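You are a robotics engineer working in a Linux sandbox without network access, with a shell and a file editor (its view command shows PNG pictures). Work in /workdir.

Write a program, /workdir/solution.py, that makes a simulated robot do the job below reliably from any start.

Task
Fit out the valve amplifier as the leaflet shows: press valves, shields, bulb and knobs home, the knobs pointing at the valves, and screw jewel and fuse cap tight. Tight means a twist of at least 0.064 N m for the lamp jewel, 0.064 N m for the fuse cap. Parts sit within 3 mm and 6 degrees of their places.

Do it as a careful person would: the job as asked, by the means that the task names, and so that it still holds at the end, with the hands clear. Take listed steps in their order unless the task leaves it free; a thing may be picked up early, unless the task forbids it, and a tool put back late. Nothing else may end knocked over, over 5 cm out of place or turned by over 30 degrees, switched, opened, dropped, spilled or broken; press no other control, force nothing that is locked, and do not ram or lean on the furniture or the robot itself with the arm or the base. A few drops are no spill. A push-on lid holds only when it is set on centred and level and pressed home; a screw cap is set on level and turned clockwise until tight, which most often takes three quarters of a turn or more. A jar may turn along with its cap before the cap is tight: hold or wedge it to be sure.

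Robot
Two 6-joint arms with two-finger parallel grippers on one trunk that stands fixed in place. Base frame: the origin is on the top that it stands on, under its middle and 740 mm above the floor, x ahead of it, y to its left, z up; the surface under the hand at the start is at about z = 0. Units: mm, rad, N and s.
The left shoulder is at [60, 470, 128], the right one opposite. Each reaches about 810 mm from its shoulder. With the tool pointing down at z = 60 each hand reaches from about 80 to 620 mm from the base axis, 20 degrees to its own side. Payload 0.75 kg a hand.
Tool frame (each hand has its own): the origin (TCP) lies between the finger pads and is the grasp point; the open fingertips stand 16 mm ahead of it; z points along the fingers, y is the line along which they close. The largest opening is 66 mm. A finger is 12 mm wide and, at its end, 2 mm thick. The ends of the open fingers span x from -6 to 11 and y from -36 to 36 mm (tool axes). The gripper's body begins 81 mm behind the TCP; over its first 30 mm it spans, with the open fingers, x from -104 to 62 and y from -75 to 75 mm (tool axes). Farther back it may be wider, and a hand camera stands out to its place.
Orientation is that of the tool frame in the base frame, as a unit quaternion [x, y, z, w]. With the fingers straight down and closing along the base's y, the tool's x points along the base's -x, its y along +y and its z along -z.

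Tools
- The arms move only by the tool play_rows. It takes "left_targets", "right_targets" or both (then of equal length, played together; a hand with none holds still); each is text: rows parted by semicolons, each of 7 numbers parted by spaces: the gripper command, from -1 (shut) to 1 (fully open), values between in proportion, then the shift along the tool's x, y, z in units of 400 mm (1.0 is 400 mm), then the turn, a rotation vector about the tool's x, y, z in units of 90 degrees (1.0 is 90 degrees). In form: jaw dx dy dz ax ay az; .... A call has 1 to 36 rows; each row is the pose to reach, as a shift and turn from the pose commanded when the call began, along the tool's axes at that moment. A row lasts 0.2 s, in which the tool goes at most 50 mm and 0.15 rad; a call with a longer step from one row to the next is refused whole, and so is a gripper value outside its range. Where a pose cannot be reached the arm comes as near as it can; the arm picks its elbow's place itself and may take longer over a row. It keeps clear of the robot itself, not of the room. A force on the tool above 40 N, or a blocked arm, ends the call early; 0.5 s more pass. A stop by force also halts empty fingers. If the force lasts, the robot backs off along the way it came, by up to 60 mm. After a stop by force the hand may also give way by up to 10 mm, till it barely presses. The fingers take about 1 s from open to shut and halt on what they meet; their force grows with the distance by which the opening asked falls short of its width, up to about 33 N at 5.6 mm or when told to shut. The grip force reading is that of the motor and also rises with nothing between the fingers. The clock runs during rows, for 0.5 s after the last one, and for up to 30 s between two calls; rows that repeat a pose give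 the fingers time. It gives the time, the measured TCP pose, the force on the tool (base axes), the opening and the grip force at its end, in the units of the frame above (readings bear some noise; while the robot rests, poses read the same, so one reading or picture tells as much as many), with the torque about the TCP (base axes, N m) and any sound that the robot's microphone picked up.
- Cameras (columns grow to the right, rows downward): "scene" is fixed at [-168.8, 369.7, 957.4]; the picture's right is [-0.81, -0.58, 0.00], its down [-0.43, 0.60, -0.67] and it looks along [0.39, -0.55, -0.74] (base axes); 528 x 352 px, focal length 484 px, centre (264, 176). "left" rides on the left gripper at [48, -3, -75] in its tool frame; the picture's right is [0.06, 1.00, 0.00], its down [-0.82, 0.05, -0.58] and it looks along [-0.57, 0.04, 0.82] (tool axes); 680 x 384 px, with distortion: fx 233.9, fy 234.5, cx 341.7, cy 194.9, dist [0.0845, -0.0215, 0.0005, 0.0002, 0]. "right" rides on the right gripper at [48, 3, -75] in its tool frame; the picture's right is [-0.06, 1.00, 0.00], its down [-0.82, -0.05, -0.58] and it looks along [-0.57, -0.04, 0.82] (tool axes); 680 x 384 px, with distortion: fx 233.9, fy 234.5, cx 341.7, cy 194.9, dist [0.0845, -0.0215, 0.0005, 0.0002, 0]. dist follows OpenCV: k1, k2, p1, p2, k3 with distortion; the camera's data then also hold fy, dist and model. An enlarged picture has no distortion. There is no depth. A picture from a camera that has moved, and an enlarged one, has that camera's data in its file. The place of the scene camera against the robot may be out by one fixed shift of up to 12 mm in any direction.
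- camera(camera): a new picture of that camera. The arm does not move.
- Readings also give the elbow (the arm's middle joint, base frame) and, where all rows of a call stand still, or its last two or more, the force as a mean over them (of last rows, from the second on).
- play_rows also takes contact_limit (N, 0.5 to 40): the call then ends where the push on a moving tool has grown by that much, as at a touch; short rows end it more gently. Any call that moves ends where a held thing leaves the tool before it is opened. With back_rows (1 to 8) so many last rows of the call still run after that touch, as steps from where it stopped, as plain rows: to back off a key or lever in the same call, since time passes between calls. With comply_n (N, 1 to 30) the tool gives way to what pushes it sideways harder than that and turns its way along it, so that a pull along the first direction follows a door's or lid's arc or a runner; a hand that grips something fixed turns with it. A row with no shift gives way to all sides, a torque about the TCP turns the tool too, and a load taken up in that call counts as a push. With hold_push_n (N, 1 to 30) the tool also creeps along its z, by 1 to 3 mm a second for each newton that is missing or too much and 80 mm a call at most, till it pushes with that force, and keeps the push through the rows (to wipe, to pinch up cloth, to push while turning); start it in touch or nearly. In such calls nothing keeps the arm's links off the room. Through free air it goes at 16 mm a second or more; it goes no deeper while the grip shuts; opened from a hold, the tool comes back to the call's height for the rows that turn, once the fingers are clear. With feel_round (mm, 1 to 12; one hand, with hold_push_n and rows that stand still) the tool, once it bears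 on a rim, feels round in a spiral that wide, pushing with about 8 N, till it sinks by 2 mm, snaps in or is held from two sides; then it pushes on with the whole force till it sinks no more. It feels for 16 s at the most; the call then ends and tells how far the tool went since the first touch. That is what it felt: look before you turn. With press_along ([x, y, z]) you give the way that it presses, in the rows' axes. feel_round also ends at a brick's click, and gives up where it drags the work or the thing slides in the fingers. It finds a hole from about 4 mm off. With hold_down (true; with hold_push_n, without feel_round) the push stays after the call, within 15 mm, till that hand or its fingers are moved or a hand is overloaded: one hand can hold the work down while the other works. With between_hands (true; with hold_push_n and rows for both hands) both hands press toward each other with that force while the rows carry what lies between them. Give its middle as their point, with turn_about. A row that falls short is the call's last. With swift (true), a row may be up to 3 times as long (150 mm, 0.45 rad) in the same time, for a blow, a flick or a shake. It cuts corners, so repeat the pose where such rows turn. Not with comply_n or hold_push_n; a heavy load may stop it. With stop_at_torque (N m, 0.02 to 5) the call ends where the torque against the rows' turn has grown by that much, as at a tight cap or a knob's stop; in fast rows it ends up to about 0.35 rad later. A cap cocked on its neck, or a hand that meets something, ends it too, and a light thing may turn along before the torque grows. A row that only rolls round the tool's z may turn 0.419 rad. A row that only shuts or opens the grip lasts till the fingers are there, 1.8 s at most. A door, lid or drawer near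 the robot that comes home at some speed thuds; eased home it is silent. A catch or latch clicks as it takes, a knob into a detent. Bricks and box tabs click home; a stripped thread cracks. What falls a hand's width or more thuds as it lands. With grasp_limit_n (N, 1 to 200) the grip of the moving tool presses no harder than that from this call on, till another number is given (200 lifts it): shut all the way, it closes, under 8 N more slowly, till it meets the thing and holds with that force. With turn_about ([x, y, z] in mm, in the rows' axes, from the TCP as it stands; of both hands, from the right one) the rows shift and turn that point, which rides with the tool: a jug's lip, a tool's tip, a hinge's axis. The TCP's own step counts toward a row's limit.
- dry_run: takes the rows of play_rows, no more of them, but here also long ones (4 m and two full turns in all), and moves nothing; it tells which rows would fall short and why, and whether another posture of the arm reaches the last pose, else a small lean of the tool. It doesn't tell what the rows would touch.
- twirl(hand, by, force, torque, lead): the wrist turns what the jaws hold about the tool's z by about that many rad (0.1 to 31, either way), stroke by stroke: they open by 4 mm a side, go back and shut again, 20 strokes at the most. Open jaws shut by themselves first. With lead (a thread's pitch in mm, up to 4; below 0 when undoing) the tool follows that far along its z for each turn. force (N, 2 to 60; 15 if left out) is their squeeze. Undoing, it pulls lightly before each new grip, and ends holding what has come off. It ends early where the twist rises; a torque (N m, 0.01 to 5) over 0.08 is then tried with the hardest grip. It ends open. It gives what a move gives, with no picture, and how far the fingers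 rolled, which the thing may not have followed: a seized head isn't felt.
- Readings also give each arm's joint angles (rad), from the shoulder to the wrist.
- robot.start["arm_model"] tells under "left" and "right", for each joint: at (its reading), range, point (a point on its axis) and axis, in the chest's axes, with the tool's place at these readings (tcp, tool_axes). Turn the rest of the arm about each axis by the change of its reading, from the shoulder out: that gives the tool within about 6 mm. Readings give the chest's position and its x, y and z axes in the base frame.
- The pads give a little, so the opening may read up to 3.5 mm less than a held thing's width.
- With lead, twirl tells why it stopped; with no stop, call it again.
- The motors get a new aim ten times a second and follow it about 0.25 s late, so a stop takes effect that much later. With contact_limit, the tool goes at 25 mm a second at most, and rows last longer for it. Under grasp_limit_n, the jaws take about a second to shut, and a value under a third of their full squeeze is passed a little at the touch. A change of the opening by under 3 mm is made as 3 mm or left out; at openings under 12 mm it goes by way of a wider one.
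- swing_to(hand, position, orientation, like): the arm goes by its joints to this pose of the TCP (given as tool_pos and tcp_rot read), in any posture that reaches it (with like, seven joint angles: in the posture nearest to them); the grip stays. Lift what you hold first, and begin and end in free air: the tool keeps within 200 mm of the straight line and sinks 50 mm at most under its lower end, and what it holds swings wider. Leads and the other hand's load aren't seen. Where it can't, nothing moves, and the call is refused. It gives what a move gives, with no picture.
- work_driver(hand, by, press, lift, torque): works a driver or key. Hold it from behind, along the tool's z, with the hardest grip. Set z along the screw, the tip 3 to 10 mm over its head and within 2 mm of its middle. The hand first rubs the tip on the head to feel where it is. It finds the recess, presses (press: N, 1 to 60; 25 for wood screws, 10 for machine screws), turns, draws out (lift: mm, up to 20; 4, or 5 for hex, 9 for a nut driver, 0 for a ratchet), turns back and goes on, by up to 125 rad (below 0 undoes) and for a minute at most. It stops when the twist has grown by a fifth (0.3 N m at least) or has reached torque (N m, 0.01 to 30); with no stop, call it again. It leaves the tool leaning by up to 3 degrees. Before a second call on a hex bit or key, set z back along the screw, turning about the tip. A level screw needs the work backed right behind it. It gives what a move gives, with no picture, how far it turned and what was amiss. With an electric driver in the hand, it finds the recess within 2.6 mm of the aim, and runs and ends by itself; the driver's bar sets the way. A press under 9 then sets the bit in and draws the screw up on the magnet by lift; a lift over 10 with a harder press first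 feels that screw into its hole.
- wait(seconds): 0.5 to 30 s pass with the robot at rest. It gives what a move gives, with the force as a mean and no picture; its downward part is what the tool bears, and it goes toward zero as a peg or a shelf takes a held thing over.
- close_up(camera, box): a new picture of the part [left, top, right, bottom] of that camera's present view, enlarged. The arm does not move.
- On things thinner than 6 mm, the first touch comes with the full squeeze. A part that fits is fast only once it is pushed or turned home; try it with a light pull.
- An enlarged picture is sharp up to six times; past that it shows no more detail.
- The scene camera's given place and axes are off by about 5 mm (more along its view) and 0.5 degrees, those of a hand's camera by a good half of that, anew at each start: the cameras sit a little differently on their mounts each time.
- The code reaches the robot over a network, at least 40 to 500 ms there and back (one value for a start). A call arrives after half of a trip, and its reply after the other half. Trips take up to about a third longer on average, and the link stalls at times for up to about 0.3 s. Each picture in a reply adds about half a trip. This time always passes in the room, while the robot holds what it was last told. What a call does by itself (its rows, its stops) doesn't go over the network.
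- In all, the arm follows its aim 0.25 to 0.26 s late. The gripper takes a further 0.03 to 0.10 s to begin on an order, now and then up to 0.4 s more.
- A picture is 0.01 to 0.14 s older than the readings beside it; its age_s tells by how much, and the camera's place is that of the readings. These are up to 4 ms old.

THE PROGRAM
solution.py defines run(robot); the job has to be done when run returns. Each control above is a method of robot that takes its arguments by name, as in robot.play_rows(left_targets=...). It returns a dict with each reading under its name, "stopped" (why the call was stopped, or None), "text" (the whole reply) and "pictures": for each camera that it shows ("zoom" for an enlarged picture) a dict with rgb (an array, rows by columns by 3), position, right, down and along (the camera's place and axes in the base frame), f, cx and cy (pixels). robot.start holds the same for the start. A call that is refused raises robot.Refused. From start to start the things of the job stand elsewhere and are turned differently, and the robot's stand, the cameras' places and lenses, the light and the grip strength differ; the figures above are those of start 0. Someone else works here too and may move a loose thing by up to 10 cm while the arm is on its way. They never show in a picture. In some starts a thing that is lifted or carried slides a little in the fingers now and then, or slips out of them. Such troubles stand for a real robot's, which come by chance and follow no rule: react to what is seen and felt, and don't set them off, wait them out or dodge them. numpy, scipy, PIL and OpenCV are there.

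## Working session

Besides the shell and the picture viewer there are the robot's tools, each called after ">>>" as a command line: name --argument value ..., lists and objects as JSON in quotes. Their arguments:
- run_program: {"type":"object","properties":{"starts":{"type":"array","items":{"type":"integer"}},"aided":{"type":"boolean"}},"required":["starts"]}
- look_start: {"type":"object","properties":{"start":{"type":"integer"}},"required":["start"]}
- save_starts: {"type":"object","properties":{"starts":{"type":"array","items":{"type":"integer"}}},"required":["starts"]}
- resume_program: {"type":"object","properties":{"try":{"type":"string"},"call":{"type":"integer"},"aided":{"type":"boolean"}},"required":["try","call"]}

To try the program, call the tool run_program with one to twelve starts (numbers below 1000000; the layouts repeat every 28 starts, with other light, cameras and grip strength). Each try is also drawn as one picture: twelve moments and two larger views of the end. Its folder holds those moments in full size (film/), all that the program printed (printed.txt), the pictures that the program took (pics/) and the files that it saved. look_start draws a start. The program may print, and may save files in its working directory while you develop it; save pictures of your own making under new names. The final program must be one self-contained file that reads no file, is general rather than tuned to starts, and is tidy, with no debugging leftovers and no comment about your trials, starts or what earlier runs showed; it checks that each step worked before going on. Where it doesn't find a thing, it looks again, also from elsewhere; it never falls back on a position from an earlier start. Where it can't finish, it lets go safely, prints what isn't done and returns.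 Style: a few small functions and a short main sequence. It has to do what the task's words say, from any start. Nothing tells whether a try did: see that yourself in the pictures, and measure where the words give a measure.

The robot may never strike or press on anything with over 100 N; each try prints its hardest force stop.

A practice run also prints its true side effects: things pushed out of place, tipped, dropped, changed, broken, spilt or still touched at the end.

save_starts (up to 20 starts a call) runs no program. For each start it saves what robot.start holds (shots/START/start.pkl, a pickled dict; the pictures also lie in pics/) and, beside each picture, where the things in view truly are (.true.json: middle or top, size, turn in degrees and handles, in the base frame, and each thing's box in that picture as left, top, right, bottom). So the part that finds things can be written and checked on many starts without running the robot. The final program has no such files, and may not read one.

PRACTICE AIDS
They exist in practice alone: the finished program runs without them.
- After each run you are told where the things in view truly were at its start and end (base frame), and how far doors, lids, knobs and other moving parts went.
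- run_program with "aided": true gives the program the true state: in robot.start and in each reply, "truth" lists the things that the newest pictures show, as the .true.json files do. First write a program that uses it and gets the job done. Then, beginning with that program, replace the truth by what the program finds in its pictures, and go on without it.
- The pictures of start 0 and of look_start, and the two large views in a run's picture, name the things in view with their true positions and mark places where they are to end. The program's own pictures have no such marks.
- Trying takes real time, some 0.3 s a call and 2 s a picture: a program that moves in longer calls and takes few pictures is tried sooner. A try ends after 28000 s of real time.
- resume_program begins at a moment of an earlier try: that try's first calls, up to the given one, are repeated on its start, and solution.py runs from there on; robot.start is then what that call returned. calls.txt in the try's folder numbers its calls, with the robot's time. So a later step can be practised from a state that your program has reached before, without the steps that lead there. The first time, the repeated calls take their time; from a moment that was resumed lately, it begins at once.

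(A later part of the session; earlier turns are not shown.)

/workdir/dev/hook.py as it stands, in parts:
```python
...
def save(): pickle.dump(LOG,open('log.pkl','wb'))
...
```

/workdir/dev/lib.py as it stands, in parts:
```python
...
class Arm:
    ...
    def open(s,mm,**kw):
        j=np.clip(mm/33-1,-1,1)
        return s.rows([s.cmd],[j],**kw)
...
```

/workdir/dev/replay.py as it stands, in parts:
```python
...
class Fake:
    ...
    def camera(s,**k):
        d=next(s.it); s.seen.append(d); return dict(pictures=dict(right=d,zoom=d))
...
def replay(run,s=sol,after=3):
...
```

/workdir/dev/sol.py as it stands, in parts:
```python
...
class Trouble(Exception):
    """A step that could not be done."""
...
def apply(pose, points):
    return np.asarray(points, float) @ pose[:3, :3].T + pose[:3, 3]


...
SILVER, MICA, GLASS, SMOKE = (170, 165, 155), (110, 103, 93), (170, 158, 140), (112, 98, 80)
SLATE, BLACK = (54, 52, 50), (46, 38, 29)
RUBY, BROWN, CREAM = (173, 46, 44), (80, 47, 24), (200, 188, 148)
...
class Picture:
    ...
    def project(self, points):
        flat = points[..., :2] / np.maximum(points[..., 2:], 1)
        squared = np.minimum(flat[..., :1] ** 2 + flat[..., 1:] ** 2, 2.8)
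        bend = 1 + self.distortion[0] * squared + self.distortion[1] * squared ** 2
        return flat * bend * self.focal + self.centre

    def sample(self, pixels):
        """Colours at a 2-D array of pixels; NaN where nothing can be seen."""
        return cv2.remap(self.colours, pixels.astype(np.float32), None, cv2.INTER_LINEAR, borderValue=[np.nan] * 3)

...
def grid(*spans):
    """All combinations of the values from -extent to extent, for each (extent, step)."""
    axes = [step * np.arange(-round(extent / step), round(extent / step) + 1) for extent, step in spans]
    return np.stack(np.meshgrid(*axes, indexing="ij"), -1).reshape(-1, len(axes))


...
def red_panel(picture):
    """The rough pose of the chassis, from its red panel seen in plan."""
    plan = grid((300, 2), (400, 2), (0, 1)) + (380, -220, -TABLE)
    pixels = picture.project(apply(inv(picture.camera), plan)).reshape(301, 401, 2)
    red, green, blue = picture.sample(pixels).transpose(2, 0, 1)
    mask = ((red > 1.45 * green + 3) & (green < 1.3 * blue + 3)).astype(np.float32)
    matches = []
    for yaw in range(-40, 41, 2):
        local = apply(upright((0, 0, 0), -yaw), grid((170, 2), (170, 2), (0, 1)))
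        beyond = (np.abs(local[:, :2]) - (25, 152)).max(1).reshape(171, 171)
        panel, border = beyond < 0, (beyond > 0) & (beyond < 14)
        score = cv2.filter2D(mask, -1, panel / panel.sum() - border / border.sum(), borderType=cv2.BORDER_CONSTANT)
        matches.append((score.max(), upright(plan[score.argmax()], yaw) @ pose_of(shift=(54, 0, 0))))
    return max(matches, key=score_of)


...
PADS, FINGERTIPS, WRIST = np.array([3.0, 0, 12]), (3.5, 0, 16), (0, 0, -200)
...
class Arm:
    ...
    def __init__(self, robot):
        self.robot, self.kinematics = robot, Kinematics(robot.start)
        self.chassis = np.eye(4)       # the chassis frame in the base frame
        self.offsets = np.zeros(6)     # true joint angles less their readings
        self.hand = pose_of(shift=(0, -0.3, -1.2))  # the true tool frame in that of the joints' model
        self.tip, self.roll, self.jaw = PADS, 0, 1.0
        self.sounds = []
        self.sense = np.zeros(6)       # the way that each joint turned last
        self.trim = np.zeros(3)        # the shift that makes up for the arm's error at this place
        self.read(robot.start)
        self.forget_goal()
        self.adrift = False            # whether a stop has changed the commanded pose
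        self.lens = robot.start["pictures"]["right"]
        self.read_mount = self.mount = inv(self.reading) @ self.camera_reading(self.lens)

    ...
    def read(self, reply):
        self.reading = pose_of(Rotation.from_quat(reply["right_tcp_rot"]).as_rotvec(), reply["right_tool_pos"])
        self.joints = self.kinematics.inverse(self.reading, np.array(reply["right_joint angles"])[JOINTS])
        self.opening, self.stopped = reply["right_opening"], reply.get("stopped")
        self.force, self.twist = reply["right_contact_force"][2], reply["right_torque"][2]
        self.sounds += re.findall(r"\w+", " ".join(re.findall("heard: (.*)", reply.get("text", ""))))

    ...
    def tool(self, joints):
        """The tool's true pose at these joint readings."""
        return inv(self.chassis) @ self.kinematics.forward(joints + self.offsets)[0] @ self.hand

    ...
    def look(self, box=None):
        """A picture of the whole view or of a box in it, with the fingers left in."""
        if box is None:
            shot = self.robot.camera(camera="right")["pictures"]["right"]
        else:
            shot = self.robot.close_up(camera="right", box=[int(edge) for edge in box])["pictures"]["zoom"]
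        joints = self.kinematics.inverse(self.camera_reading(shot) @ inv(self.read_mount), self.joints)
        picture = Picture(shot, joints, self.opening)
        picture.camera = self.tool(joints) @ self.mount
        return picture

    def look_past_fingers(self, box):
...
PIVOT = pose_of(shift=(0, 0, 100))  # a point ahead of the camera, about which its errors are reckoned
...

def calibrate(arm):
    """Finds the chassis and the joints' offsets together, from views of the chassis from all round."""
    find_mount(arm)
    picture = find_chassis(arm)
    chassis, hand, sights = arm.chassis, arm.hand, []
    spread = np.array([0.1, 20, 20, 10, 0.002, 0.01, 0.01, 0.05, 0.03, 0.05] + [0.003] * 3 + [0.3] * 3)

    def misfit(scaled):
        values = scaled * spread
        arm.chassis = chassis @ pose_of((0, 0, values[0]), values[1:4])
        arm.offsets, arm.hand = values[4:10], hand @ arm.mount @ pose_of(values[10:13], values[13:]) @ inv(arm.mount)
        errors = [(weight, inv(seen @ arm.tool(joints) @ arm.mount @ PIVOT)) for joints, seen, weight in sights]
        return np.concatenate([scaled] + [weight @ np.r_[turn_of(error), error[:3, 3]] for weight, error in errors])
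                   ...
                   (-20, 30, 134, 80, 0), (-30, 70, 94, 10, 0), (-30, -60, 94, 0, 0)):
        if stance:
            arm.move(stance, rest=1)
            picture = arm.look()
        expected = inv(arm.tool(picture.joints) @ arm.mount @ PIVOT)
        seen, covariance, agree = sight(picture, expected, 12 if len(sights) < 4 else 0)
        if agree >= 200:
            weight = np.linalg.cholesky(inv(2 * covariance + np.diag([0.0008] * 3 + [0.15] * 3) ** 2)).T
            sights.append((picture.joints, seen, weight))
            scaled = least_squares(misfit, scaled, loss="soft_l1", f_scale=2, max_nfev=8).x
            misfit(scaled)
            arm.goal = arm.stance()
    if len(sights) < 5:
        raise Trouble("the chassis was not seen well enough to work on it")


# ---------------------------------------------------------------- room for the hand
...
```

```bash
cd /workdir; python - <<'E'
import re
def sub(f,a,b):
    s=open('src/'+f).read(); assert s.count(a)==1,(f,a,s.count(a)); open('src/'+f,'w').write(s.replace(a,b))
sub('b_models.py','SLATE, BLACK = (54, 52, 50), (46, 38, 29)','STEEL, SLATE, BLACK = (138, 131, 114), (54, 52, 50), (46, 38, 29)')
sub('c_vision.py','mask = ((red > 1.45 * green + 3) & (green < 1.3 * blue + 3)).astype(np.float32)','mask = ((red > 1.3 * green) & (red * blue > 1.25 * green ** 2)).astype(np.float32)')
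sub('d_arm.py','''        self.tip, self.roll, self.jaw = PADS, 0, 1.0
''','''        self.gains = np.ones(3)        # on red, green and blue, against the colour of light and camera
        self.tip, self.roll, self.jaw = PADS, 0, 1.0
''')
sub('d_arm.py','''        picture.camera = self.tool(joints) @ self.mount
''','''        picture.camera = self.tool(joints) @ self.mount
        picture.colours *= self.gains
''')
sub('e_cal.py','''def calibrate(arm):
    """Finds the chassis and the joints' offsets together, from views of the chassis from all round."""''','''def colour_of_steel(picture, chassis):
    """How the bare strip behind the panel shows, with the chassis at this pose from the camera."""
    strip = grid((3, 3), (140, 5), (0, 1)) - (24, 0, 0)
    return np.nanmedian(picture.sample(picture.project(apply(chassis, strip))[None])[0], axis=0)


def calibrate(arm):
    """Finds the chassis, the joints' offsets and the colour balance, from views of the chassis from all round."""''')
sub('e_cal.py','chassis, hand, sights = arm.chassis, arm.hand, []','chassis, hand, sights, colours = arm.chassis, arm.hand, [], []')
sub('e_cal.py','''            sights.append((picture.joints, seen, weight))
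''','''            sights.append((picture.joints, seen, weight))
            colours.append(colour_of_steel(picture, PIVOT @ seen))
''')
sub('e_cal.py','''        raise Trouble("the chassis was not seen well enough to work on it")
''','''        raise Trouble("the chassis was not seen well enough to work on it")
    arm.gains = STEEL / np.median(colours, axis=0)
''')
E
python dev/build.py; diff solution.py dev/sol.py; cd dev; cat > t_gain.py <<'E'
from replay import *
np.set_printoptions(precision=2,suppress=True,linewidth=170)
f=sol.colour_of_steel; C=[]
def g(*a): C.append(f(*a)); return C[-1]
sol.colour_of_steel=g
for run in sys.argv[1:]:
    C.clear(); L=replay(run); print(run,np.median(C,0).round(),np.array(C)[:,1].round(),np.log(np.array(C)[:,0]/np.array(C)[:,2]),L[-1]['chassis'][:3,3].round(1),flush=True)
E
export OMP_NUM_THREADS=1; python t_gain.py 053_start5248 053_start5157 052_start4217 & python t_gain.py 052_start4070 053_start5012 053_start5343; wait
```

```text
1183 lines
77c77
< SLATE, BLACK = (54, 52, 50), (46, 38, 29)
---
> STEEL, SLATE, BLACK = (138, 131, 114), (54, 52, 50), (46, 38, 29)
402c402
<     mask = ((red > 1.45 * green + 3) & (green < 1.3 * blue + 3)).astype(np.float32)
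---
>     mask = ((red > 1.3 * green) & (red * blue > 1.25 * green ** 2)).astype(np.float32)
465a466
>         self.gains = np.ones(3)        # on red, green and blue, against the colour of light and camera
606a608
>         picture.colours *= self.gains
680a683,688
> def colour_of_steel(picture, chassis):
>     """How the bare strip behind the panel shows, with the chassis at this pose from the camera."""
>     strip = grid((3, 3), (140, 5), (0, 1)) - (24, 0, 0)
>     return np.nanmedian(picture.sample(picture.project(apply(chassis, strip))[None])[0], axis=0)
> 
> 
682c690
<     """Finds the chassis and the joints' offsets together, from views of the chassis from all round."""
---
>     """Finds the chassis, the joints' offsets and the colour balance, from views of the chassis from all round."""
685c693
<     chassis, hand, sights = arm.chassis, arm.hand, []
---
>     chassis, hand, sights, colours = arm.chassis, arm.hand, [], []
705a714
>             colours.append(colour_of_steel(picture, PIVOT @ seen))
710a720
>     arm.gains = STEEL / np.median(colours, axis=0)
053_start5248 [173. 139. 108.] [159. 139. 123. 137. 197. 132. 158.] [0.45 0.47 0.49 0.46 0.42 0.47 0.44] [ 387.  -210.6   51.7]
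052_start4070 [160. 156. 141.] [172. 158. 134. 156. 198. 144. 154.] [0.12 0.13 0.14 0.13 0.1  0.12 0.12] [ 384.4 -213.9   50. ]
053_start5157 [124. 118. 104.] [130. 118.  98. 110. 152. 102. 133.] [0.18 0.17 0.21 0.18 0.16 0.18 0.17] [ 373.6 -209.    51.6]
053_start5012 [126. 116.  99.] [128. 116.  95. 126. 152. 101. 108.] [0.23 0.24 0.27 0.25 0.21 0.25 0.24] [ 373.7 -210.6   50. ]
052_start4217 [137. 139. 125.] [153. 139. 116. 129. 174. 126. 146.] [0.09 0.1  0.12 0.11 0.08 0.1  0.09] [ 375.5 -203.8   51.9]
053_start5343 [135. 123. 103.] [136. 120. 117. 123. 156. 111. 137.] [0.26 0.26 0.29 0.27 0.23 0.27 0.25] [ 379.2 -203.2   51.1]
```

```bash
cd /workdir; cp dev/sol.py solution.py; cp solution.py old/solution_054.py
```

```text
(no output)
```

>>> run_program --starts '[5248,6069,6095,6105,6045,6076,6005,6034,6132,6133,6010,6038]'

```text
start 5248: the program ran to its end; ended at 1276 s after 834 calls; force stops 0; side effects: none; picture: runs/063_start5248/film.png
truly, at the start (base frame, mm): glass fuse middle [374.0, -435.0, 24.0], turned -96.0 degrees; small valve middle [210.0, 18.0, 43.0], turned -89.0 degrees; valve shield middle [259.0, -477.0, 40.0], turned -96.0 degrees; small valve middle [295.0, 20.0, 43.0], turned -89.0 degrees; valve shield middle [338.0, -485.0, 40.0], turned -96.0 degrees; small valve middle [380.0, 22.0, 43.0], turned -89.0 degrees; valve shield middle [418.0, -494.0, 40.0], turned -96.0 degrees; power valve middle [208.0, 72.0, 49.0], turned -89.0 degrees; power valve middle [293.0, 74.0, 49.0], turned -89.0 degrees; rectifier valve middle [378.0, 76.0, 57.0], turned -89.0 degrees; pilot bulb middle [254.0, -422.0, 21.0], turned -96.0 degrees; lamp jewel middle [314.0, -428.0, 20.0], turned -96.0 degrees; fuse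 cap middle [433.0, -441.0, 17.0], turned -96.0 degrees; pointer knob middle [160.0, -194.0, 8.0], turned -96.0 degrees; pointer knob middle [287.0, -166.0, 8.0], turned -141.0 degrees; pointer knob middle [206.0, -127.0, 8.0], turned -109.0 degrees
truly, at the end (base frame, mm): valve shield middle [378.0, -84.0, 83.0], turned -42.0 degrees; small valve middle [378.0, -130.0, 82.0], turned -120.0 degrees; valve shield middle [378.0, -130.0, 83.0], turned -43.0 degrees; valve shield middle [378.0, -176.0, 83.0], turned -42.0 degrees; power valve middle [378.0, -228.0, 94.0], turned -119.0 degrees; power valve middle [378.0, -280.0, 94.0], turned -119.0 degrees; rectifier valve middle [378.0, -334.0, 102.0], turned -119.0 degrees; lamp jewel middle [322.0, -301.0, 73.0], turned -76.0 degrees; fuse cap middle [322.0, -343.0, 77.0], turned -66.0 degrees; pointer knob middle [325.0, -126.0, 61.0], turned -90.0 degrees; pointer knob middle [325.0, -258.0, 61.0], turned -90.0 degrees; pointer knob middle [325.0, -170.0, 61.0], turned -89.0 degrees; pointer knob middle [325.0, -214.0, 61.0], turned -90.0 degrees; pointer knob middle [325.0, -82.0, 61.0], turned -90.0 degrees; ukulele leaflet middle [617.0, 440.0, 133.0], turned -90.0 degrees; brace rest middle [198.0, 447.0, 4.0], turned -90.0 degrees
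knob: it is not where it was seen
knob: it is not rightly between the fingers

start 6069: the program ran to its end; ended at 1282 s after 793 calls; force stops 0; side effects: none; picture: runs/063_start6069/film.png
truly, at the start (base frame, mm): glass fuse middle [347.0, -440.0, 24.0], turned -65.0 degrees; small valve middle [210.0, -25.0, 43.0], turned -84.0 degrees; valve shield middle [270.0, -536.0, 40.0], turned -65.0 degrees; small valve middle [294.0, -16.0, 43.0], turned -84.0 degrees; valve shield middle [343.0, -502.0, 40.0], turned -65.0 degrees; small valve middle [379.0, -7.0, 43.0], turned -84.0 degrees; valve shield middle [415.0, -468.0, 40.0], turned -65.0 degrees; power valve middle [204.0, 29.0, 49.0], turned -84.0 degrees; power valve middle [289.0, 38.0, 49.0], turned -84.0 degrees; rectifier valve middle [373.0, 47.0, 57.0], turned -84.0 degrees; pilot bulb middle [238.0, -492.0, 21.0], turned -65.0 degrees; lamp jewel middle [292.0, -466.0, 20.0], turned -65.0 degrees; fuse cap middle [401.0, -415.0, 17.0], turned -65.0 degrees; pointer knob middle [205.0, -93.0, 8.0], turned -62.0 degrees; pointer knob middle [238.0, -136.0, 8.0], turned -96.0 degrees; pointer knob middle [242.0, -177.0, 8.0], turned -72.0 degrees
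truly, at the end (base frame, mm): valve shield middle [378.0, -130.0, 83.0], turned -3.0 degrees; small valve middle [378.0, -130.0, 82.0], turned -115.0 degrees; valve shield middle [378.0, -176.0, 83.0], turned -4.0 degrees; valve shield middle [378.0, -84.0, 83.0], turned -4.0 degrees; power valve middle [378.0, -228.0, 94.0], turned -113.0 degrees; power valve middle [378.0, -280.0, 94.0], turned -124.0 degrees; rectifier valve middle [378.0, -334.0, 102.0], turned -113.0 degrees; lamp jewel middle [322.0, -301.0, 73.0], turned -34.0 degrees; fuse cap middle [322.0, -343.0, 77.0], turned -69.0 degrees; pointer knob middle [325.0, -170.0, 61.0], turned -90.0 degrees; pointer knob middle [325.0, -214.0, 61.0], turned -90.0 degrees; pointer knob middle [325.0, -126.0, 61.0], turned -90.0 degrees; pointer knob middle [325.0, -82.0, 61.0], turned -90.0 degrees; pointer knob middle [325.0, -258.0, 61.0], turned -90.0 degrees; valve block middle [293.0, 13.0, 10.0], turned -84.0 degrees; brace rest middle [198.0, 447.0, 4.0], turned -90.0 degrees
power valve: the hand does not get down to it

start 6095: the program ran to its end; ended at 1210 s after 796 calls; force stops 0; side effects: none; picture: runs/063_start6095/film.png
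truly, at the start (base frame, mm): glass fuse middle [335.0, -434.0, 24.0], turned -106.0 degrees; small valve middle [243.0, 9.0, 43.0], turned -87.0 degrees; valve shield middle [214.0, -456.0, 40.0], turned -106.0 degrees; small valve middle [328.0, 13.0, 43.0], turned -87.0 degrees; valve shield middle [291.0, -478.0, 40.0], turned -106.0 degrees; small valve middle [413.0, 17.0, 43.0], turned -87.0 degrees; valve shield middle [368.0, -500.0, 40.0], turned -106.0 degrees; power valve middle [240.0, 63.0, 49.0], turned -87.0 degrees; power valve middle [325.0, 67.0, 49.0], turned -87.0 degrees; rectifier valve middle [410.0, 71.0, 57.0], turned -87.0 degrees; lamp jewel middle [277.0, -418.0, 20.0], turned -106.0 degrees; fuse cap middle [393.0, -450.0, 17.0], turned -106.0 degrees; pointer knob middle [280.0, -172.0, 8.0], turned -97.0 degrees; pointer knob middle [193.0, -162.0, 8.0], turned -142.0 degrees; pointer knob middle [276.0, -276.0, 8.0], turned -70.0 degrees; pointer knob middle [180.0, -216.0, 8.0], turned -73.0 degrees
truly, at the end (base frame, mm): valve shield middle [378.0, -130.0, 83.0], turned -74.0 degrees; valve shield middle [378.0, -84.0, 83.0], turned -55.0 degrees; valve shield middle [378.0, -176.0, 83.0], turned -41.0 degrees; power valve middle [378.0, -228.0, 94.0], turned -116.0 degrees; power valve middle [378.0, -280.0, 94.0], turned -112.0 degrees; rectifier valve middle [379.0, -334.0, 102.0], turned -118.0 degrees; lamp jewel middle [322.0, -301.0, 73.0], turned -86.0 degrees; fuse cap middle [322.0, -343.0, 77.0], turned -75.0 degrees; pointer knob middle [325.0, -258.0, 61.0], turned -90.0 degrees; pointer knob middle [325.0, -170.0, 61.0], turned -90.0 degrees; pointer knob middle [325.0, -214.0, 61.0], turned -90.0 degrees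; pointer knob middle [325.0, -82.0, 61.0], turned -90.0 degrees; pointer knob middle [325.0, -126.0, 61.0], turned -90.0 degrees; ukulele leaflet middle [617.0, 440.0, 133.0], turned -90.0 degrees; spares board middle [299.0, -452.0, 10.0], turned -106.0 degrees; valve block middle [327.0, 42.0, 10.0], turned -87.0 degrees

start 6105: the program ran to its end; ended at 1122 s after 776 calls; force stops 0; side effects: none; picture: runs/063_start6105/film.png
truly, at the start (base frame, mm): glass fuse middle [356.0, -399.0, 24.0], turned -81.0 degrees; small valve middle [293.0, -28.0, 43.0], turned -87.0 degrees; valve shield middle [255.0, -469.0, 40.0], turned -81.0 degrees; small valve middle [378.0, -22.0, 43.0], turned -87.0 degrees; valve shield middle [334.0, -457.0, 40.0], turned -81.0 degrees; small valve middle [463.0, -17.0, 43.0], turned -87.0 degrees; valve shield middle [413.0, -445.0, 40.0], turned -81.0 degrees; power valve middle [290.0, 26.0, 49.0], turned -87.0 degrees; power valve middle [374.0, 32.0, 49.0], turned -87.0 degrees; rectifier valve middle [459.0, 37.0, 57.0], turned -87.0 degrees; pilot bulb middle [237.0, -417.0, 21.0], turned -81.0 degrees; lamp jewel middle [296.0, -408.0, 20.0], turned -81.0 degrees; fuse cap middle [415.0, -390.0, 17.0], turned -81.0 degrees; pointer knob middle [175.0, -103.0, 8.0], turned -64.0 degrees; pointer knob middle [165.0, -207.0, 8.0], turned -124.0 degrees; pointer knob middle [271.0, -174.0, 8.0], turned -105.0 degrees
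truly, at the end (base frame, mm): valve shield middle [378.0, -84.0, 83.0], turned -39.0 degrees; small valve middle [378.0, -130.0, 82.0], turned -117.0 degrees; valve shield middle [378.0, -130.0, 83.0], turned -38.0 degrees; small valve middle [378.0, -176.0, 82.0], turned 114.0 degrees; valve shield middle [378.0, -176.0, 83.0], turned -38.0 degrees; power valve middle [378.0, -229.0, 95.0], turned -116.0 degrees; power valve middle [377.0, -281.0, 95.0], turned -97.0 degrees; rectifier valve middle [378.0, -334.0, 102.0], turned -106.0 degrees; lamp jewel middle [322.0, -301.0, 73.0], turned -70.0 degrees; fuse cap middle [322.0, -343.0, 77.0], turned -121.0 degrees; pointer knob middle [325.0, -126.0, 61.0], turned -90.0 degrees; pointer knob middle [325.0, -170.0, 61.0], turned -90.0 degrees; pointer knob middle [325.0, -258.0, 61.0], turned -90.0 degrees; pointer knob middle [325.0, -82.0, 61.0], turned -90.0 degrees; pointer knob middle [325.0, -214.0, 61.0], turned -90.0 degrees; spares board middle [331.0, -430.0, 10.0], turned -81.0 degrees

start 6045: the program ran to its end; ended at 1128 s after 769 calls; force stops 0; side effects: none; picture: runs/063_start6045/film.png
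truly, at the start (base frame, mm): glass fuse middle [334.0, -446.0, 24.0], turned -94.0 degrees; small valve middle [203.0, -25.0, 43.0], turned -85.0 degrees; valve shield middle [220.0, -492.0, 40.0], turned -94.0 degrees; small valve middle [288.0, -18.0, 43.0], turned -85.0 degrees; valve shield middle [300.0, -497.0, 40.0], turned -94.0 degrees; small valve middle [373.0, -11.0, 43.0], turned -85.0 degrees; valve shield middle [380.0, -503.0, 40.0], turned -94.0 degrees; power valve middle [199.0, 29.0, 49.0], turned -85.0 degrees; power valve middle [283.0, 36.0, 49.0], turned -85.0 degrees; rectifier valve middle [368.0, 42.0, 57.0], turned -85.0 degrees; lamp jewel middle [274.0, -441.0, 20.0], turned -94.0 degrees; fuse cap middle [394.0, -450.0, 17.0], turned -94.0 degrees; pointer knob middle [148.0, -187.0, 8.0], turned -73.0 degrees; pointer knob middle [216.0, -111.0, 8.0], turned -101.0 degrees; pointer knob middle [278.0, -223.0, 8.0], turned -94.0 degrees; pointer knob middle [253.0, -170.0, 8.0], turned 2.0 degrees
truly, at the end (base frame, mm): valve shield middle [378.0, -84.0, 83.0], turned -39.0 degrees; small valve middle [378.0, -130.0, 82.0], turned -116.0 degrees; valve shield middle [378.0, -130.0, 83.0], turned -39.0 degrees; valve shield middle [378.0, -176.0, 83.0], turned -40.0 degrees; power valve middle [378.0, -228.0, 94.0], turned -115.0 degrees; power valve middle [379.0, -280.0, 94.0], turned -105.0 degrees; rectifier valve middle [378.0, -334.0, 102.0], turned -116.0 degrees; lamp jewel middle [322.0, -301.0, 73.0], turned -74.0 degrees; fuse cap middle [322.0, -343.0, 77.0], turned -64.0 degrees; pointer knob middle [325.0, -126.0, 61.0], turned -90.0 degrees; pointer knob middle [325.0, -170.0, 61.0], turned -90.0 degrees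; pointer knob middle [325.0, -258.0, 61.0], turned -90.0 degrees; pointer knob middle [325.0, -82.0, 61.0], turned -90.0 degrees; pointer knob middle [325.0, -214.0, 61.0], turned -90.0 degrees; ukulele leaflet middle [617.0, 440.0, 133.0], turned -90.0 degrees; middle brace middle [198.0, 475.0, 11.0], turned 0.0 degrees

start 6076: the program ran to its end; ended at 1370 s after 772 calls; force stops 0; side effects: none; picture: runs/063_start6076/film.png
truly, at the start (base frame, mm): glass fuse middle [365.0, -450.0, 24.0], turned -72.0 degrees; small valve middle [212.0, -6.0, 43.0], turned -86.0 degrees; valve shield middle [277.0, -536.0, 40.0], turned -72.0 degrees; small valve middle [297.0, 0.0, 43.0], turned -86.0 degrees; valve shield middle [353.0, -511.0, 40.0], turned -72.0 degrees; small valve middle [382.0, 6.0, 43.0], turned -86.0 degrees; valve shield middle [429.0, -486.0, 40.0], turned -72.0 degrees; power valve middle [209.0, 47.0, 49.0], turned -86.0 degrees; power valve middle [293.0, 54.0, 49.0], turned -86.0 degrees; rectifier valve middle [378.0, 60.0, 57.0], turned -86.0 degrees; lamp jewel middle [308.0, -469.0, 20.0], turned -72.0 degrees; fuse cap middle [422.0, -432.0, 17.0], turned -72.0 degrees; pointer knob middle [165.0, -122.0, 8.0], turned -55.0 degrees; pointer knob middle [278.0, -182.0, 8.0], turned -154.0 degrees; pointer knob middle [183.0, -200.0, 8.0], turned -115.0 degrees; pointer knob middle [244.0, -266.0, 8.0], turned -53.0 degrees
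truly, at the end (base frame, mm): valve shield middle [378.0, -130.0, 83.0], turned -3.0 degrees; small valve middle [378.0, -130.0, 82.0], turned -118.0 degrees; valve shield middle [378.0, -84.0, 83.0], turned -5.0 degrees; valve shield middle [378.0, -176.0, 83.0], turned -22.0 degrees; power valve middle [378.0, -228.0, 94.0], turned -115.0 degrees; power valve middle [378.0, -280.0, 94.0], turned -103.0 degrees; rectifier valve middle [379.0, -334.0, 102.0], turned -116.0 degrees; lamp jewel middle [322.0, -301.0, 73.0], turned -42.0 degrees; fuse cap middle [322.0, -343.0, 77.0], turned -62.0 degrees; pointer knob middle [325.0, -126.0, 61.0], turned -90.0 degrees; pointer knob middle [325.0, -258.0, 61.0], turned -89.0 degrees; pointer knob middle [325.0, -214.0, 61.0], turned -90.0 degrees; pointer knob middle [325.0, -82.0, 61.0], turned -90.0 degrees; pointer knob middle [325.0, -170.0, 61.0], turned -90.0 degrees; ukulele leaflet middle [617.0, 440.0, 133.0], turned -90.0 degrees; valve block middle [295.0, 28.0, 10.0], turned -86.0 degrees

start 6005: the program ran to its end; ended at 1583 s after 870 calls; force stops 0; side effects: none; picture: runs/063_start6005/film.png
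truly, at the start (base frame, mm): glass fuse middle [329.0, -455.0, 24.0], turned -88.0 degrees; small valve middle [261.0, 19.0, 43.0], turned -100.0 degrees; valve shield middle [221.0, -513.0, 40.0], turned -88.0 degrees; small valve middle [345.0, 4.0, 43.0], turned -100.0 degrees; valve shield middle [301.0, -510.0, 40.0], turned -88.0 degrees; small valve middle [429.0, -11.0, 43.0], turned -100.0 degrees; valve shield middle [381.0, -507.0, 40.0], turned -88.0 degrees; power valve middle [271.0, 72.0, 49.0], turned -100.0 degrees; power valve middle [355.0, 57.0, 49.0], turned -100.0 degrees; rectifier valve middle [438.0, 42.0, 57.0], turned -100.0 degrees; pilot bulb middle [209.0, -459.0, 21.0], turned -88.0 degrees; lamp jewel middle [269.0, -457.0, 20.0], turned -88.0 degrees; fuse cap middle [389.0, -453.0, 17.0], turned -88.0 degrees; pointer knob middle [279.0, -206.0, 8.0], turned -33.0 degrees; pointer knob middle [239.0, -134.0, 8.0], turned -143.0 degrees; pointer knob middle [220.0, -208.0, 8.0], turned -52.0 degrees
truly, at the end (base frame, mm): valve shield middle [378.0, -176.0, 83.0], turned -17.0 degrees; small valve middle [378.0, -130.0, 82.0], turned -122.0 degrees; valve shield middle [378.0, -84.0, 83.0], turned -35.0 degrees; small valve middle [378.0, -176.0, 82.0], turned -131.0 degrees; valve shield middle [378.0, -130.0, 83.0], turned -30.0 degrees; power valve middle [378.0, -228.0, 94.0], turned -130.0 degrees; power valve middle [377.0, -281.0, 95.0], turned -120.0 degrees; rectifier valve middle [378.0, -334.0, 102.0], turned -121.0 degrees; lamp jewel middle [322.0, -301.0, 73.0], turned -59.0 degrees; fuse cap middle [322.0, -343.0, 77.0], turned -68.0 degrees; pointer knob middle [325.0, -214.0, 61.0], turned -90.0 degrees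; pointer knob middle [325.0, -170.0, 61.0], turned -90.0 degrees; pointer knob middle [325.0, -82.0, 61.0], turned -90.0 degrees; pointer knob middle [325.0, -126.0, 61.0], turned -90.0 degrees; pointer knob middle [325.0, -258.0, 61.0], turned -90.0 degrees; brace rest middle [198.0, 447.0, 4.0], turned -90.0 degrees
knob: it is not where it was seen
knob: the hand does not get down to it
knob: the hand does not get down to it
knob: the hand does not get down to it
knob: it is not square in the fingers

start 6034: the program ran to its end; ended at 1567 s after 822 calls; force stops 0; side effects: none; picture: runs/063_start6034/film.png
truly, at the start (base frame, mm): glass fuse middle [364.0, -438.0, 24.0], turned -80.0 degrees; small valve middle [253.0, -19.0, 43.0], turned -81.0 degrees; valve shield middle [265.0, -510.0, 40.0], turned -80.0 degrees; small valve middle [337.0, -6.0, 43.0], turned -81.0 degrees; valve shield middle [344.0, -497.0, 40.0], turned -80.0 degrees; small valve middle [421.0, 8.0, 43.0], turned -81.0 degrees; valve shield middle [423.0, -483.0, 40.0], turned -80.0 degrees; power valve middle [245.0, 34.0, 49.0], turned -81.0 degrees; power valve middle [329.0, 48.0, 49.0], turned -81.0 degrees; rectifier valve middle [412.0, 61.0, 57.0], turned -81.0 degrees; pilot bulb middle [246.0, -459.0, 21.0], turned -80.0 degrees; lamp jewel middle [305.0, -449.0, 20.0], turned -80.0 degrees; fuse cap middle [423.0, -428.0, 17.0], turned -80.0 degrees; pointer knob middle [188.0, -87.0, 8.0], turned -73.0 degrees; pointer knob middle [287.0, -207.0, 8.0], turned -142.0 degrees; pointer knob middle [202.0, -218.0, 8.0], turned -78.0 degrees
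truly, at the end (base frame, mm): valve shield middle [378.0, -84.0, 83.0], turned -19.0 degrees; valve shield middle [378.0, -176.0, 83.0], turned -18.0 degrees; small valve middle [378.0, -176.0, 82.0], turned -102.0 degrees; valve shield middle [378.0, -130.0, 83.0], turned -40.0 degrees; power valve middle [378.0, -228.0, 94.0], turned -111.0 degrees; power valve middle [378.0, -280.0, 94.0], turned -90.0 degrees; rectifier valve middle [378.0, -335.0, 102.0], turned -111.0 degrees; lamp jewel middle [322.0, -301.0, 73.0], turned -51.0 degrees; fuse cap middle [322.0, -343.0, 77.0], turned -59.0 degrees; pointer knob middle [325.0, -126.0, 61.0], turned -90.0 degrees; pointer knob middle [325.0, -258.0, 61.0], turned -90.0 degrees; pointer knob middle [325.0, -82.0, 61.0], turned -90.0 degrees; pointer knob middle [325.0, -214.0, 61.0], turned -90.0 degrees; pointer knob middle [325.0, -170.0, 61.0], turned -90.0 degrees; valve block middle [332.0, 23.0, 10.0], turned -81.0 degrees; spares board middle [339.0, -470.0, 10.0], turned -80.0 degrees
small valve: the hand does not get down to it
fuse cap: it is not where it was seen

start 6132: the program ran to its end; ended at 1259 s after 791 calls; force stops 0; side effects: none; picture: runs/063_start6132/film.png
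truly, at the start (base frame, mm): glass fuse middle [365.0, -450.0, 24.0], turned -72.0 degrees; small valve middle [212.0, -6.0, 43.0], turned -86.0 degrees; valve shield middle [277.0, -535.0, 40.0], turned -72.0 degrees; small valve middle [297.0, 0.0, 43.0], turned -86.0 degrees; valve shield middle [353.0, -511.0, 40.0], turned -72.0 degrees; small valve middle [382.0, 6.0, 43.0], turned -86.0 degrees; valve shield middle [429.0, -486.0, 40.0], turned -72.0 degrees; power valve middle [209.0, 48.0, 49.0], turned -86.0 degrees; power valve middle [293.0, 54.0, 49.0], turned -86.0 degrees; rectifier valve middle [378.0, 60.0, 57.0], turned -86.0 degrees; pilot bulb middle [251.0, -487.0, 21.0], turned -72.0 degrees; lamp jewel middle [308.0, -469.0, 20.0], turned -72.0 degrees; fuse cap middle [422.0, -431.0, 17.0], turned -72.0 degrees; pointer knob middle [166.0, -122.0, 8.0], turned -55.0 degrees; pointer knob middle [279.0, -182.0, 8.0], turned -154.0 degrees; pointer knob middle [184.0, -200.0, 8.0], turned -115.0 degrees
truly, at the end (base frame, mm): valve shield middle [378.0, -176.0, 83.0], turned -3.0 degrees; small valve middle [379.0, -130.0, 82.0], turned -116.0 degrees; valve shield middle [378.0, -84.0, 83.0], turned -6.0 degrees; small valve middle [378.0, -176.0, 82.0], turned -161.0 degrees; valve shield middle [378.0, -130.0, 83.0], turned -22.0 degrees; power valve middle [378.0, -228.0, 94.0], turned -113.0 degrees; power valve middle [378.0, -280.0, 94.0], turned -106.0 degrees; rectifier valve middle [378.0, -334.0, 102.0], turned -116.0 degrees; lamp jewel middle [322.0, -301.0, 73.0], turned -43.0 degrees; fuse cap middle [322.0, -343.0, 77.0], turned -62.0 degrees; pointer knob middle [325.0, -126.0, 61.0], turned -90.0 degrees; pointer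 knob middle [325.0, -258.0, 61.0], turned -90.0 degrees; pointer knob middle [325.0, -214.0, 61.0], turned -90.0 degrees; pointer knob middle [325.0, -82.0, 61.0], turned -90.0 degrees; pointer knob middle [325.0, -170.0, 61.0], turned -90.0 degrees; valve block middle [295.0, 29.0, 10.0], turned -86.0 degrees

start 6133: the program ran to its end; ended at 1210 s after 782 calls; force stops 0; side effects: none; picture: runs/063_start6133/film.png
truly, at the start (base frame, mm): glass fuse middle [356.0, -399.0, 24.0], turned -81.0 degrees; small valve middle [293.0, -27.0, 43.0], turned -87.0 degrees; valve shield middle [256.0, -469.0, 40.0], turned -81.0 degrees; small valve middle [378.0, -22.0, 43.0], turned -87.0 degrees; valve shield middle [335.0, -457.0, 40.0], turned -81.0 degrees; small valve middle [463.0, -17.0, 43.0], turned -87.0 degrees; valve shield middle [414.0, -444.0, 40.0], turned -81.0 degrees; power valve middle [290.0, 27.0, 49.0], turned -87.0 degrees; power valve middle [374.0, 32.0, 49.0], turned -87.0 degrees; rectifier valve middle [459.0, 37.0, 57.0], turned -87.0 degrees; lamp jewel middle [297.0, -408.0, 20.0], turned -81.0 degrees; fuse cap middle [415.0, -389.0, 17.0], turned -81.0 degrees; pointer knob middle [175.0, -103.0, 8.0], turned -64.0 degrees; pointer knob middle [165.0, -207.0, 8.0], turned -124.0 degrees; pointer knob middle [271.0, -174.0, 8.0], turned -105.0 degrees; pointer knob middle [229.0, -263.0, 8.0], turned -5.0 degrees
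truly, at the end (base frame, mm): valve shield middle [378.0, -84.0, 83.0], turned -39.0 degrees; small valve middle [378.0, -130.0, 82.0], turned -117.0 degrees; valve shield middle [378.0, -130.0, 83.0], turned -38.0 degrees; valve shield middle [378.0, -176.0, 83.0], turned -39.0 degrees; power valve middle [378.0, -228.0, 94.0], turned -117.0 degrees; power valve middle [379.0, -280.0, 94.0], turned -107.0 degrees; rectifier valve middle [378.0, -334.0, 102.0], turned -106.0 degrees; lamp jewel middle [322.0, -301.0, 73.0], turned -61.0 degrees; fuse cap middle [322.0, -343.0, 77.0], turned -111.0 degrees; pointer knob middle [325.0, -126.0, 61.0], turned -90.0 degrees; pointer knob middle [325.0, -170.0, 61.0], turned -90.0 degrees; pointer knob middle [325.0, -258.0, 61.0], turned -90.0 degrees; pointer knob middle [325.0, -82.0, 61.0], turned -90.0 degrees; pointer knob middle [325.0, -214.0, 61.0], turned -90.0 degrees; ukulele leaflet middle [617.0, 440.0, 133.0], turned -90.0 degrees; spares board middle [332.0, -430.0, 10.0], turned -81.0 degrees
power valve: the hand does not get down to it

start 6010: the program ran to its end; ended at 1294 s after 796 calls; force stops 0; side effects: none; picture: runs/063_start6010/film.png
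truly, at the start (base frame, mm): glass fuse middle [359.0, -441.0, 24.0], turned -57.0 degrees; small valve middle [263.0, 7.0, 43.0], turned -89.0 degrees; valve shield middle [297.0, -547.0, 40.0], turned -57.0 degrees; small valve middle [348.0, 8.0, 43.0], turned -89.0 degrees; valve shield middle [364.0, -503.0, 40.0], turned -57.0 degrees; small valve middle [433.0, 9.0, 43.0], turned -89.0 degrees; valve shield middle [430.0, -459.0, 40.0], turned -57.0 degrees; power valve middle [262.0, 61.0, 49.0], turned -89.0 degrees; power valve middle [347.0, 62.0, 49.0], turned -89.0 degrees; rectifier valve middle [432.0, 63.0, 57.0], turned -89.0 degrees; pilot bulb middle [259.0, -507.0, 21.0], turned -57.0 degrees; lamp jewel middle [309.0, -474.0, 20.0], turned -57.0 degrees; fuse cap middle [409.0, -408.0, 17.0], turned -57.0 degrees; pointer knob middle [150.0, -205.0, 8.0], turned -87.0 degrees; pointer knob middle [282.0, -230.0, 8.0], turned -106.0 degrees; pointer knob middle [214.0, -129.0, 8.0], turned -51.0 degrees
truly, at the end (base frame, mm): valve shield middle [378.0, -130.0, 83.0], turned 13.0 degrees; small valve middle [378.0, -130.0, 82.0], turned -109.0 degrees; valve shield middle [378.0, -176.0, 83.0], turned -2.0 degrees; small valve middle [378.0, -176.0, 82.0], turned -99.0 degrees; valve shield middle [378.0, -84.0, 83.0], turned -5.0 degrees; power valve middle [378.0, -228.0, 94.0], turned -119.0 degrees; power valve middle [378.0, -280.0, 94.0], turned -110.0 degrees; rectifier valve middle [378.0, -334.0, 102.0], turned -120.0 degrees; lamp jewel middle [322.0, -301.0, 73.0], turned -26.0 degrees; fuse cap middle [322.0, -343.0, 77.0], turned -66.0 degrees; pointer knob middle [325.0, -170.0, 61.0], turned -90.0 degrees; pointer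 knob middle [325.0, -258.0, 61.0], turned -90.0 degrees; pointer knob middle [325.0, -82.0, 61.0], turned -90.0 degrees; pointer knob middle [325.0, -126.0, 61.0], turned -90.0 degrees; pointer knob middle [325.0, -214.0, 61.0], turned -90.0 degrees; valve block middle [348.0, 36.0, 10.0], turned -89.0 degrees

start 6038: the program ran to its end; ended at 1310 s after 786 calls; force stops 0; side effects: none; picture: runs/063_start6038/film.png
truly, at the start (base frame, mm): glass fuse middle [359.0, -441.0, 24.0], turned -57.0 degrees; small valve middle [263.0, 7.0, 43.0], turned -89.0 degrees; valve shield middle [297.0, -547.0, 40.0], turned -57.0 degrees; small valve middle [348.0, 8.0, 43.0], turned -89.0 degrees; valve shield middle [364.0, -503.0, 40.0], turned -57.0 degrees; small valve middle [433.0, 9.0, 43.0], turned -89.0 degrees; valve shield middle [431.0, -459.0, 40.0], turned -57.0 degrees; power valve middle [262.0, 61.0, 49.0], turned -89.0 degrees; power valve middle [347.0, 62.0, 49.0], turned -89.0 degrees; rectifier valve middle [432.0, 63.0, 57.0], turned -89.0 degrees; pilot bulb middle [259.0, -507.0, 21.0], turned -57.0 degrees; lamp jewel middle [309.0, -474.0, 20.0], turned -57.0 degrees; fuse cap middle [409.0, -408.0, 17.0], turned -57.0 degrees; pointer knob middle [150.0, -205.0, 8.0], turned -87.0 degrees; pointer knob middle [282.0, -229.0, 8.0], turned -106.0 degrees; pointer knob middle [214.0, -129.0, 8.0], turned -51.0 degrees
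truly, at the end (base frame, mm): valve shield middle [378.0, -130.0, 83.0], turned 13.0 degrees; small valve middle [378.0, -130.0, 82.0], turned -109.0 degrees; valve shield middle [378.0, -176.0, 83.0], turned -3.0 degrees; small valve middle [378.0, -176.0, 82.0], turned -99.0 degrees; valve shield middle [378.0, -84.0, 83.0], turned -4.0 degrees; power valve middle [379.0, -228.0, 94.0], turned -119.0 degrees; power valve middle [378.0, -280.0, 94.0], turned -109.0 degrees; rectifier valve middle [379.0, -334.0, 102.0], turned -120.0 degrees; lamp jewel middle [322.0, -301.0, 73.0], turned -26.0 degrees; fuse cap middle [322.0, -343.0, 77.0], turned -67.0 degrees; pointer knob middle [325.0, -170.0, 61.0], turned -90.0 degrees; pointer knob middle [325.0, -258.0, 61.0], turned -90.0 degrees; pointer knob middle [325.0, -82.0, 61.0], turned -90.0 degrees; pointer knob middle [325.0, -126.0, 61.0], turned -90.0 degrees; pointer knob middle [325.0, -214.0, 61.0], turned -90.0 degrees; middle brace middle [198.0, 475.0, 11.0], turned 0.0 degrees
knob: it is not where it was seen
```

```bash
cd /workdir; for s in 6005 6069 6034 6133 5248; do echo == $s; grep -n swing runs/063_start$s/calls.txt | tr '\n' ';'; echo; grep close_up runs/063_start$s/calls.txt | cut -d' ' -f1 | tr '\n' ' '; echo; ls runs/063_start$s/pics | grep zoom.png | cut -c1-3 | tr '\n' ' '; echo; done
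```

```text
== 6005
459:459 779.7 s swing_to;472:472 799.0 s swing_to;582:582 1014.0 s swing_to;596:596 1035.8 s swing_to;674:674 1148.6 s swing_to;760:760 1303.2 s swing_to;776:776 1358.1 s swing_to;792:792 1415.1 s swing_to;810:810 1476.3 s swing_to;
25 27 29 31 36 63 68 95 100 127 132 170 175 210 215 254 259 288 293 322 327 338 360 365 393 398 474 479 513 518 598 603 614 629 632 637 648 663 666 671 677 679 684 695 711 714 719 730 746 749 754 763 765 770 779 781 786 795 797 802 834 836 841 852 868 
031 034 037 040 046 078 084 115 121 152 157 199 204 242 248 289 295 326 331 361 367 378 401 407 436 441 522 527 562 567 651 656 667 683 686 691 702 717 720 726 732 734 740 751 767 770 775 787 803 806 811 820 823 828 837 839 844 854 856 861 894 896 901 912 929 
== 6069
293:293 449.3 s swing_to;474:474 799.3 s swing_to;487:487 818.1 s swing_to;596:596 1017.5 s swing_to;609:609 1037.3 s swing_to;680:680 1135.3 s swing_to;
25 27 29 31 36 64 69 93 98 122 127 165 170 206 211 250 255 282 287 296 298 300 302 307 335 340 351 375 380 407 412 489 494 527 532 611 616 627 642 645 650 661 675 687 690 695 706 722 725 730 741 757 760 765 776 791 
031 034 037 040 046 079 085 113 119 146 152 194 199 238 244 285 291 319 325 334 337 340 342 347 376 382 393 418 423 451 457 538 543 577 582 664 669 681 696 699 704 715 730 742 745 750 762 778 781 786 797 814 817 822 833 848 
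== 6034
74:74 161.9 s swing_to;469:469 911.3 s swing_to;482:482 934.5 s swing_to;530:530 1006.6 s swing_to;615:615 1228.5 s swing_to;629:629 1253.3 s swing_to;665:665 1323.7 s swing_to;710:710 1396.1 s swing_to;
25 27 29 31 36 63 68 77 79 81 83 88 113 118 143 148 188 193 226 231 267 272 299 304 332 337 348 369 374 403 408 484 489 522 527 533 535 537 542 631 636 647 660 673 676 681 692 705 717 720 725 736 751 754 759 770 785 788 793 804 820 
032 035 038 041 047 080 086 098 101 104 107 112 140 146 174 179 222 228 263 268 307 312 340 346 375 380 392 414 419 449 454 535 540 574 579 585 587 590 595 687 692 703 717 730 733 738 750 763 775 778 783 795 810 813 818 829 845 848 853 864 880 
== 6133
294:294 417.5 s swing_to;472:472 748.4 s swing_to;485:485 765.2 s swing_to;585:585 960.8 s swing_to;598:598 976.9 s swing_to;738:738 1159.6 s swing_to;
25 27 29 31 36 60 65 91 96 122 127 166 171 206 211 251 256 283 288 297 299 301 303 308 335 340 351 373 378 407 412 487 492 525 530 600 605 616 632 635 640 651 666 669 674 685 701 704 709 720 733 745 748 753 764 780 
031 034 037 040 046 075 081 111 117 147 152 195 201 238 244 286 292 320 326 335 338 341 343 348 376 382 393 416 421 451 456 536 541 575 580 653 658 670 686 689 694 705 721 724 729 740 756 760 765 776 789 802 805 810 821 837 
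== 5248
459:459 683.2 s swing_to;472:472 700.5 s swing_to;580:580 887.0 s swing_to;593:593 904.6 s swing_to;630:630 953.1 s swing_to;648:648 979.0 s swing_to;722:722 1099.3 s swing_to;766:766 1154.3 s swing_to;789:789 1184.1 s swing_to;828:828 1269.1 s swing_to;
25 27 29 31 36 61 66 92 97 120 125 162 167 206 211 251 256 286 291 320 325 336 360 365 393 398 474 479 512 517 595 600 611 625 637 640 645 651 653 658 669 685 688 693 704 717 729 732 737 748 761 773 776 781 792 794 799 810 823 832 
031 034 037 040 046 076 082 112 118 144 149 190 196 238 243 286 291 323 328 359 364 376 401 406 436 441 522 527 561 566 648 653 664 678 691 694 699 705 708 713 724 740 743 748 760 773 785 788 794 805 818 830 833 838 850 852 857 869 882 891 
```

```bash
cd /workdir; cat > dev/sheet.py <<'E'
import sys
from PIL import Image, ImageDraw
items=sys.argv[2:]; cols=int(sys.argv[1]); W,H=(1530//cols),(1530//cols)*384//680
im=Image.new('RGB',(W*cols,H*((len(items)+cols-1)//cols)))
run=None; i=0
for n in items:
    if ':' in n: run,n=n.split(':')
    p=Image.open(f'/workdir/runs/{run}/pics/{n}_zoom.png').convert('RGB').resize((W,H))
    ImageDraw.Draw(p).text((5,5),run[4:]+' '+n,fill=(255,255,0))
    im.paste(p,((i%cols)*W,(i//cols)*H)); i+=1
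im.save('/tmp/sheet.png')
E
python dev/sheet.py 3 063_start6005:034 806 811 820 823 828 839 844 856 861 896 901 063_start6069:325 347 340 063_start6034:086 112 104 063_start6133:326 348 341
```

```text
(no output)
```

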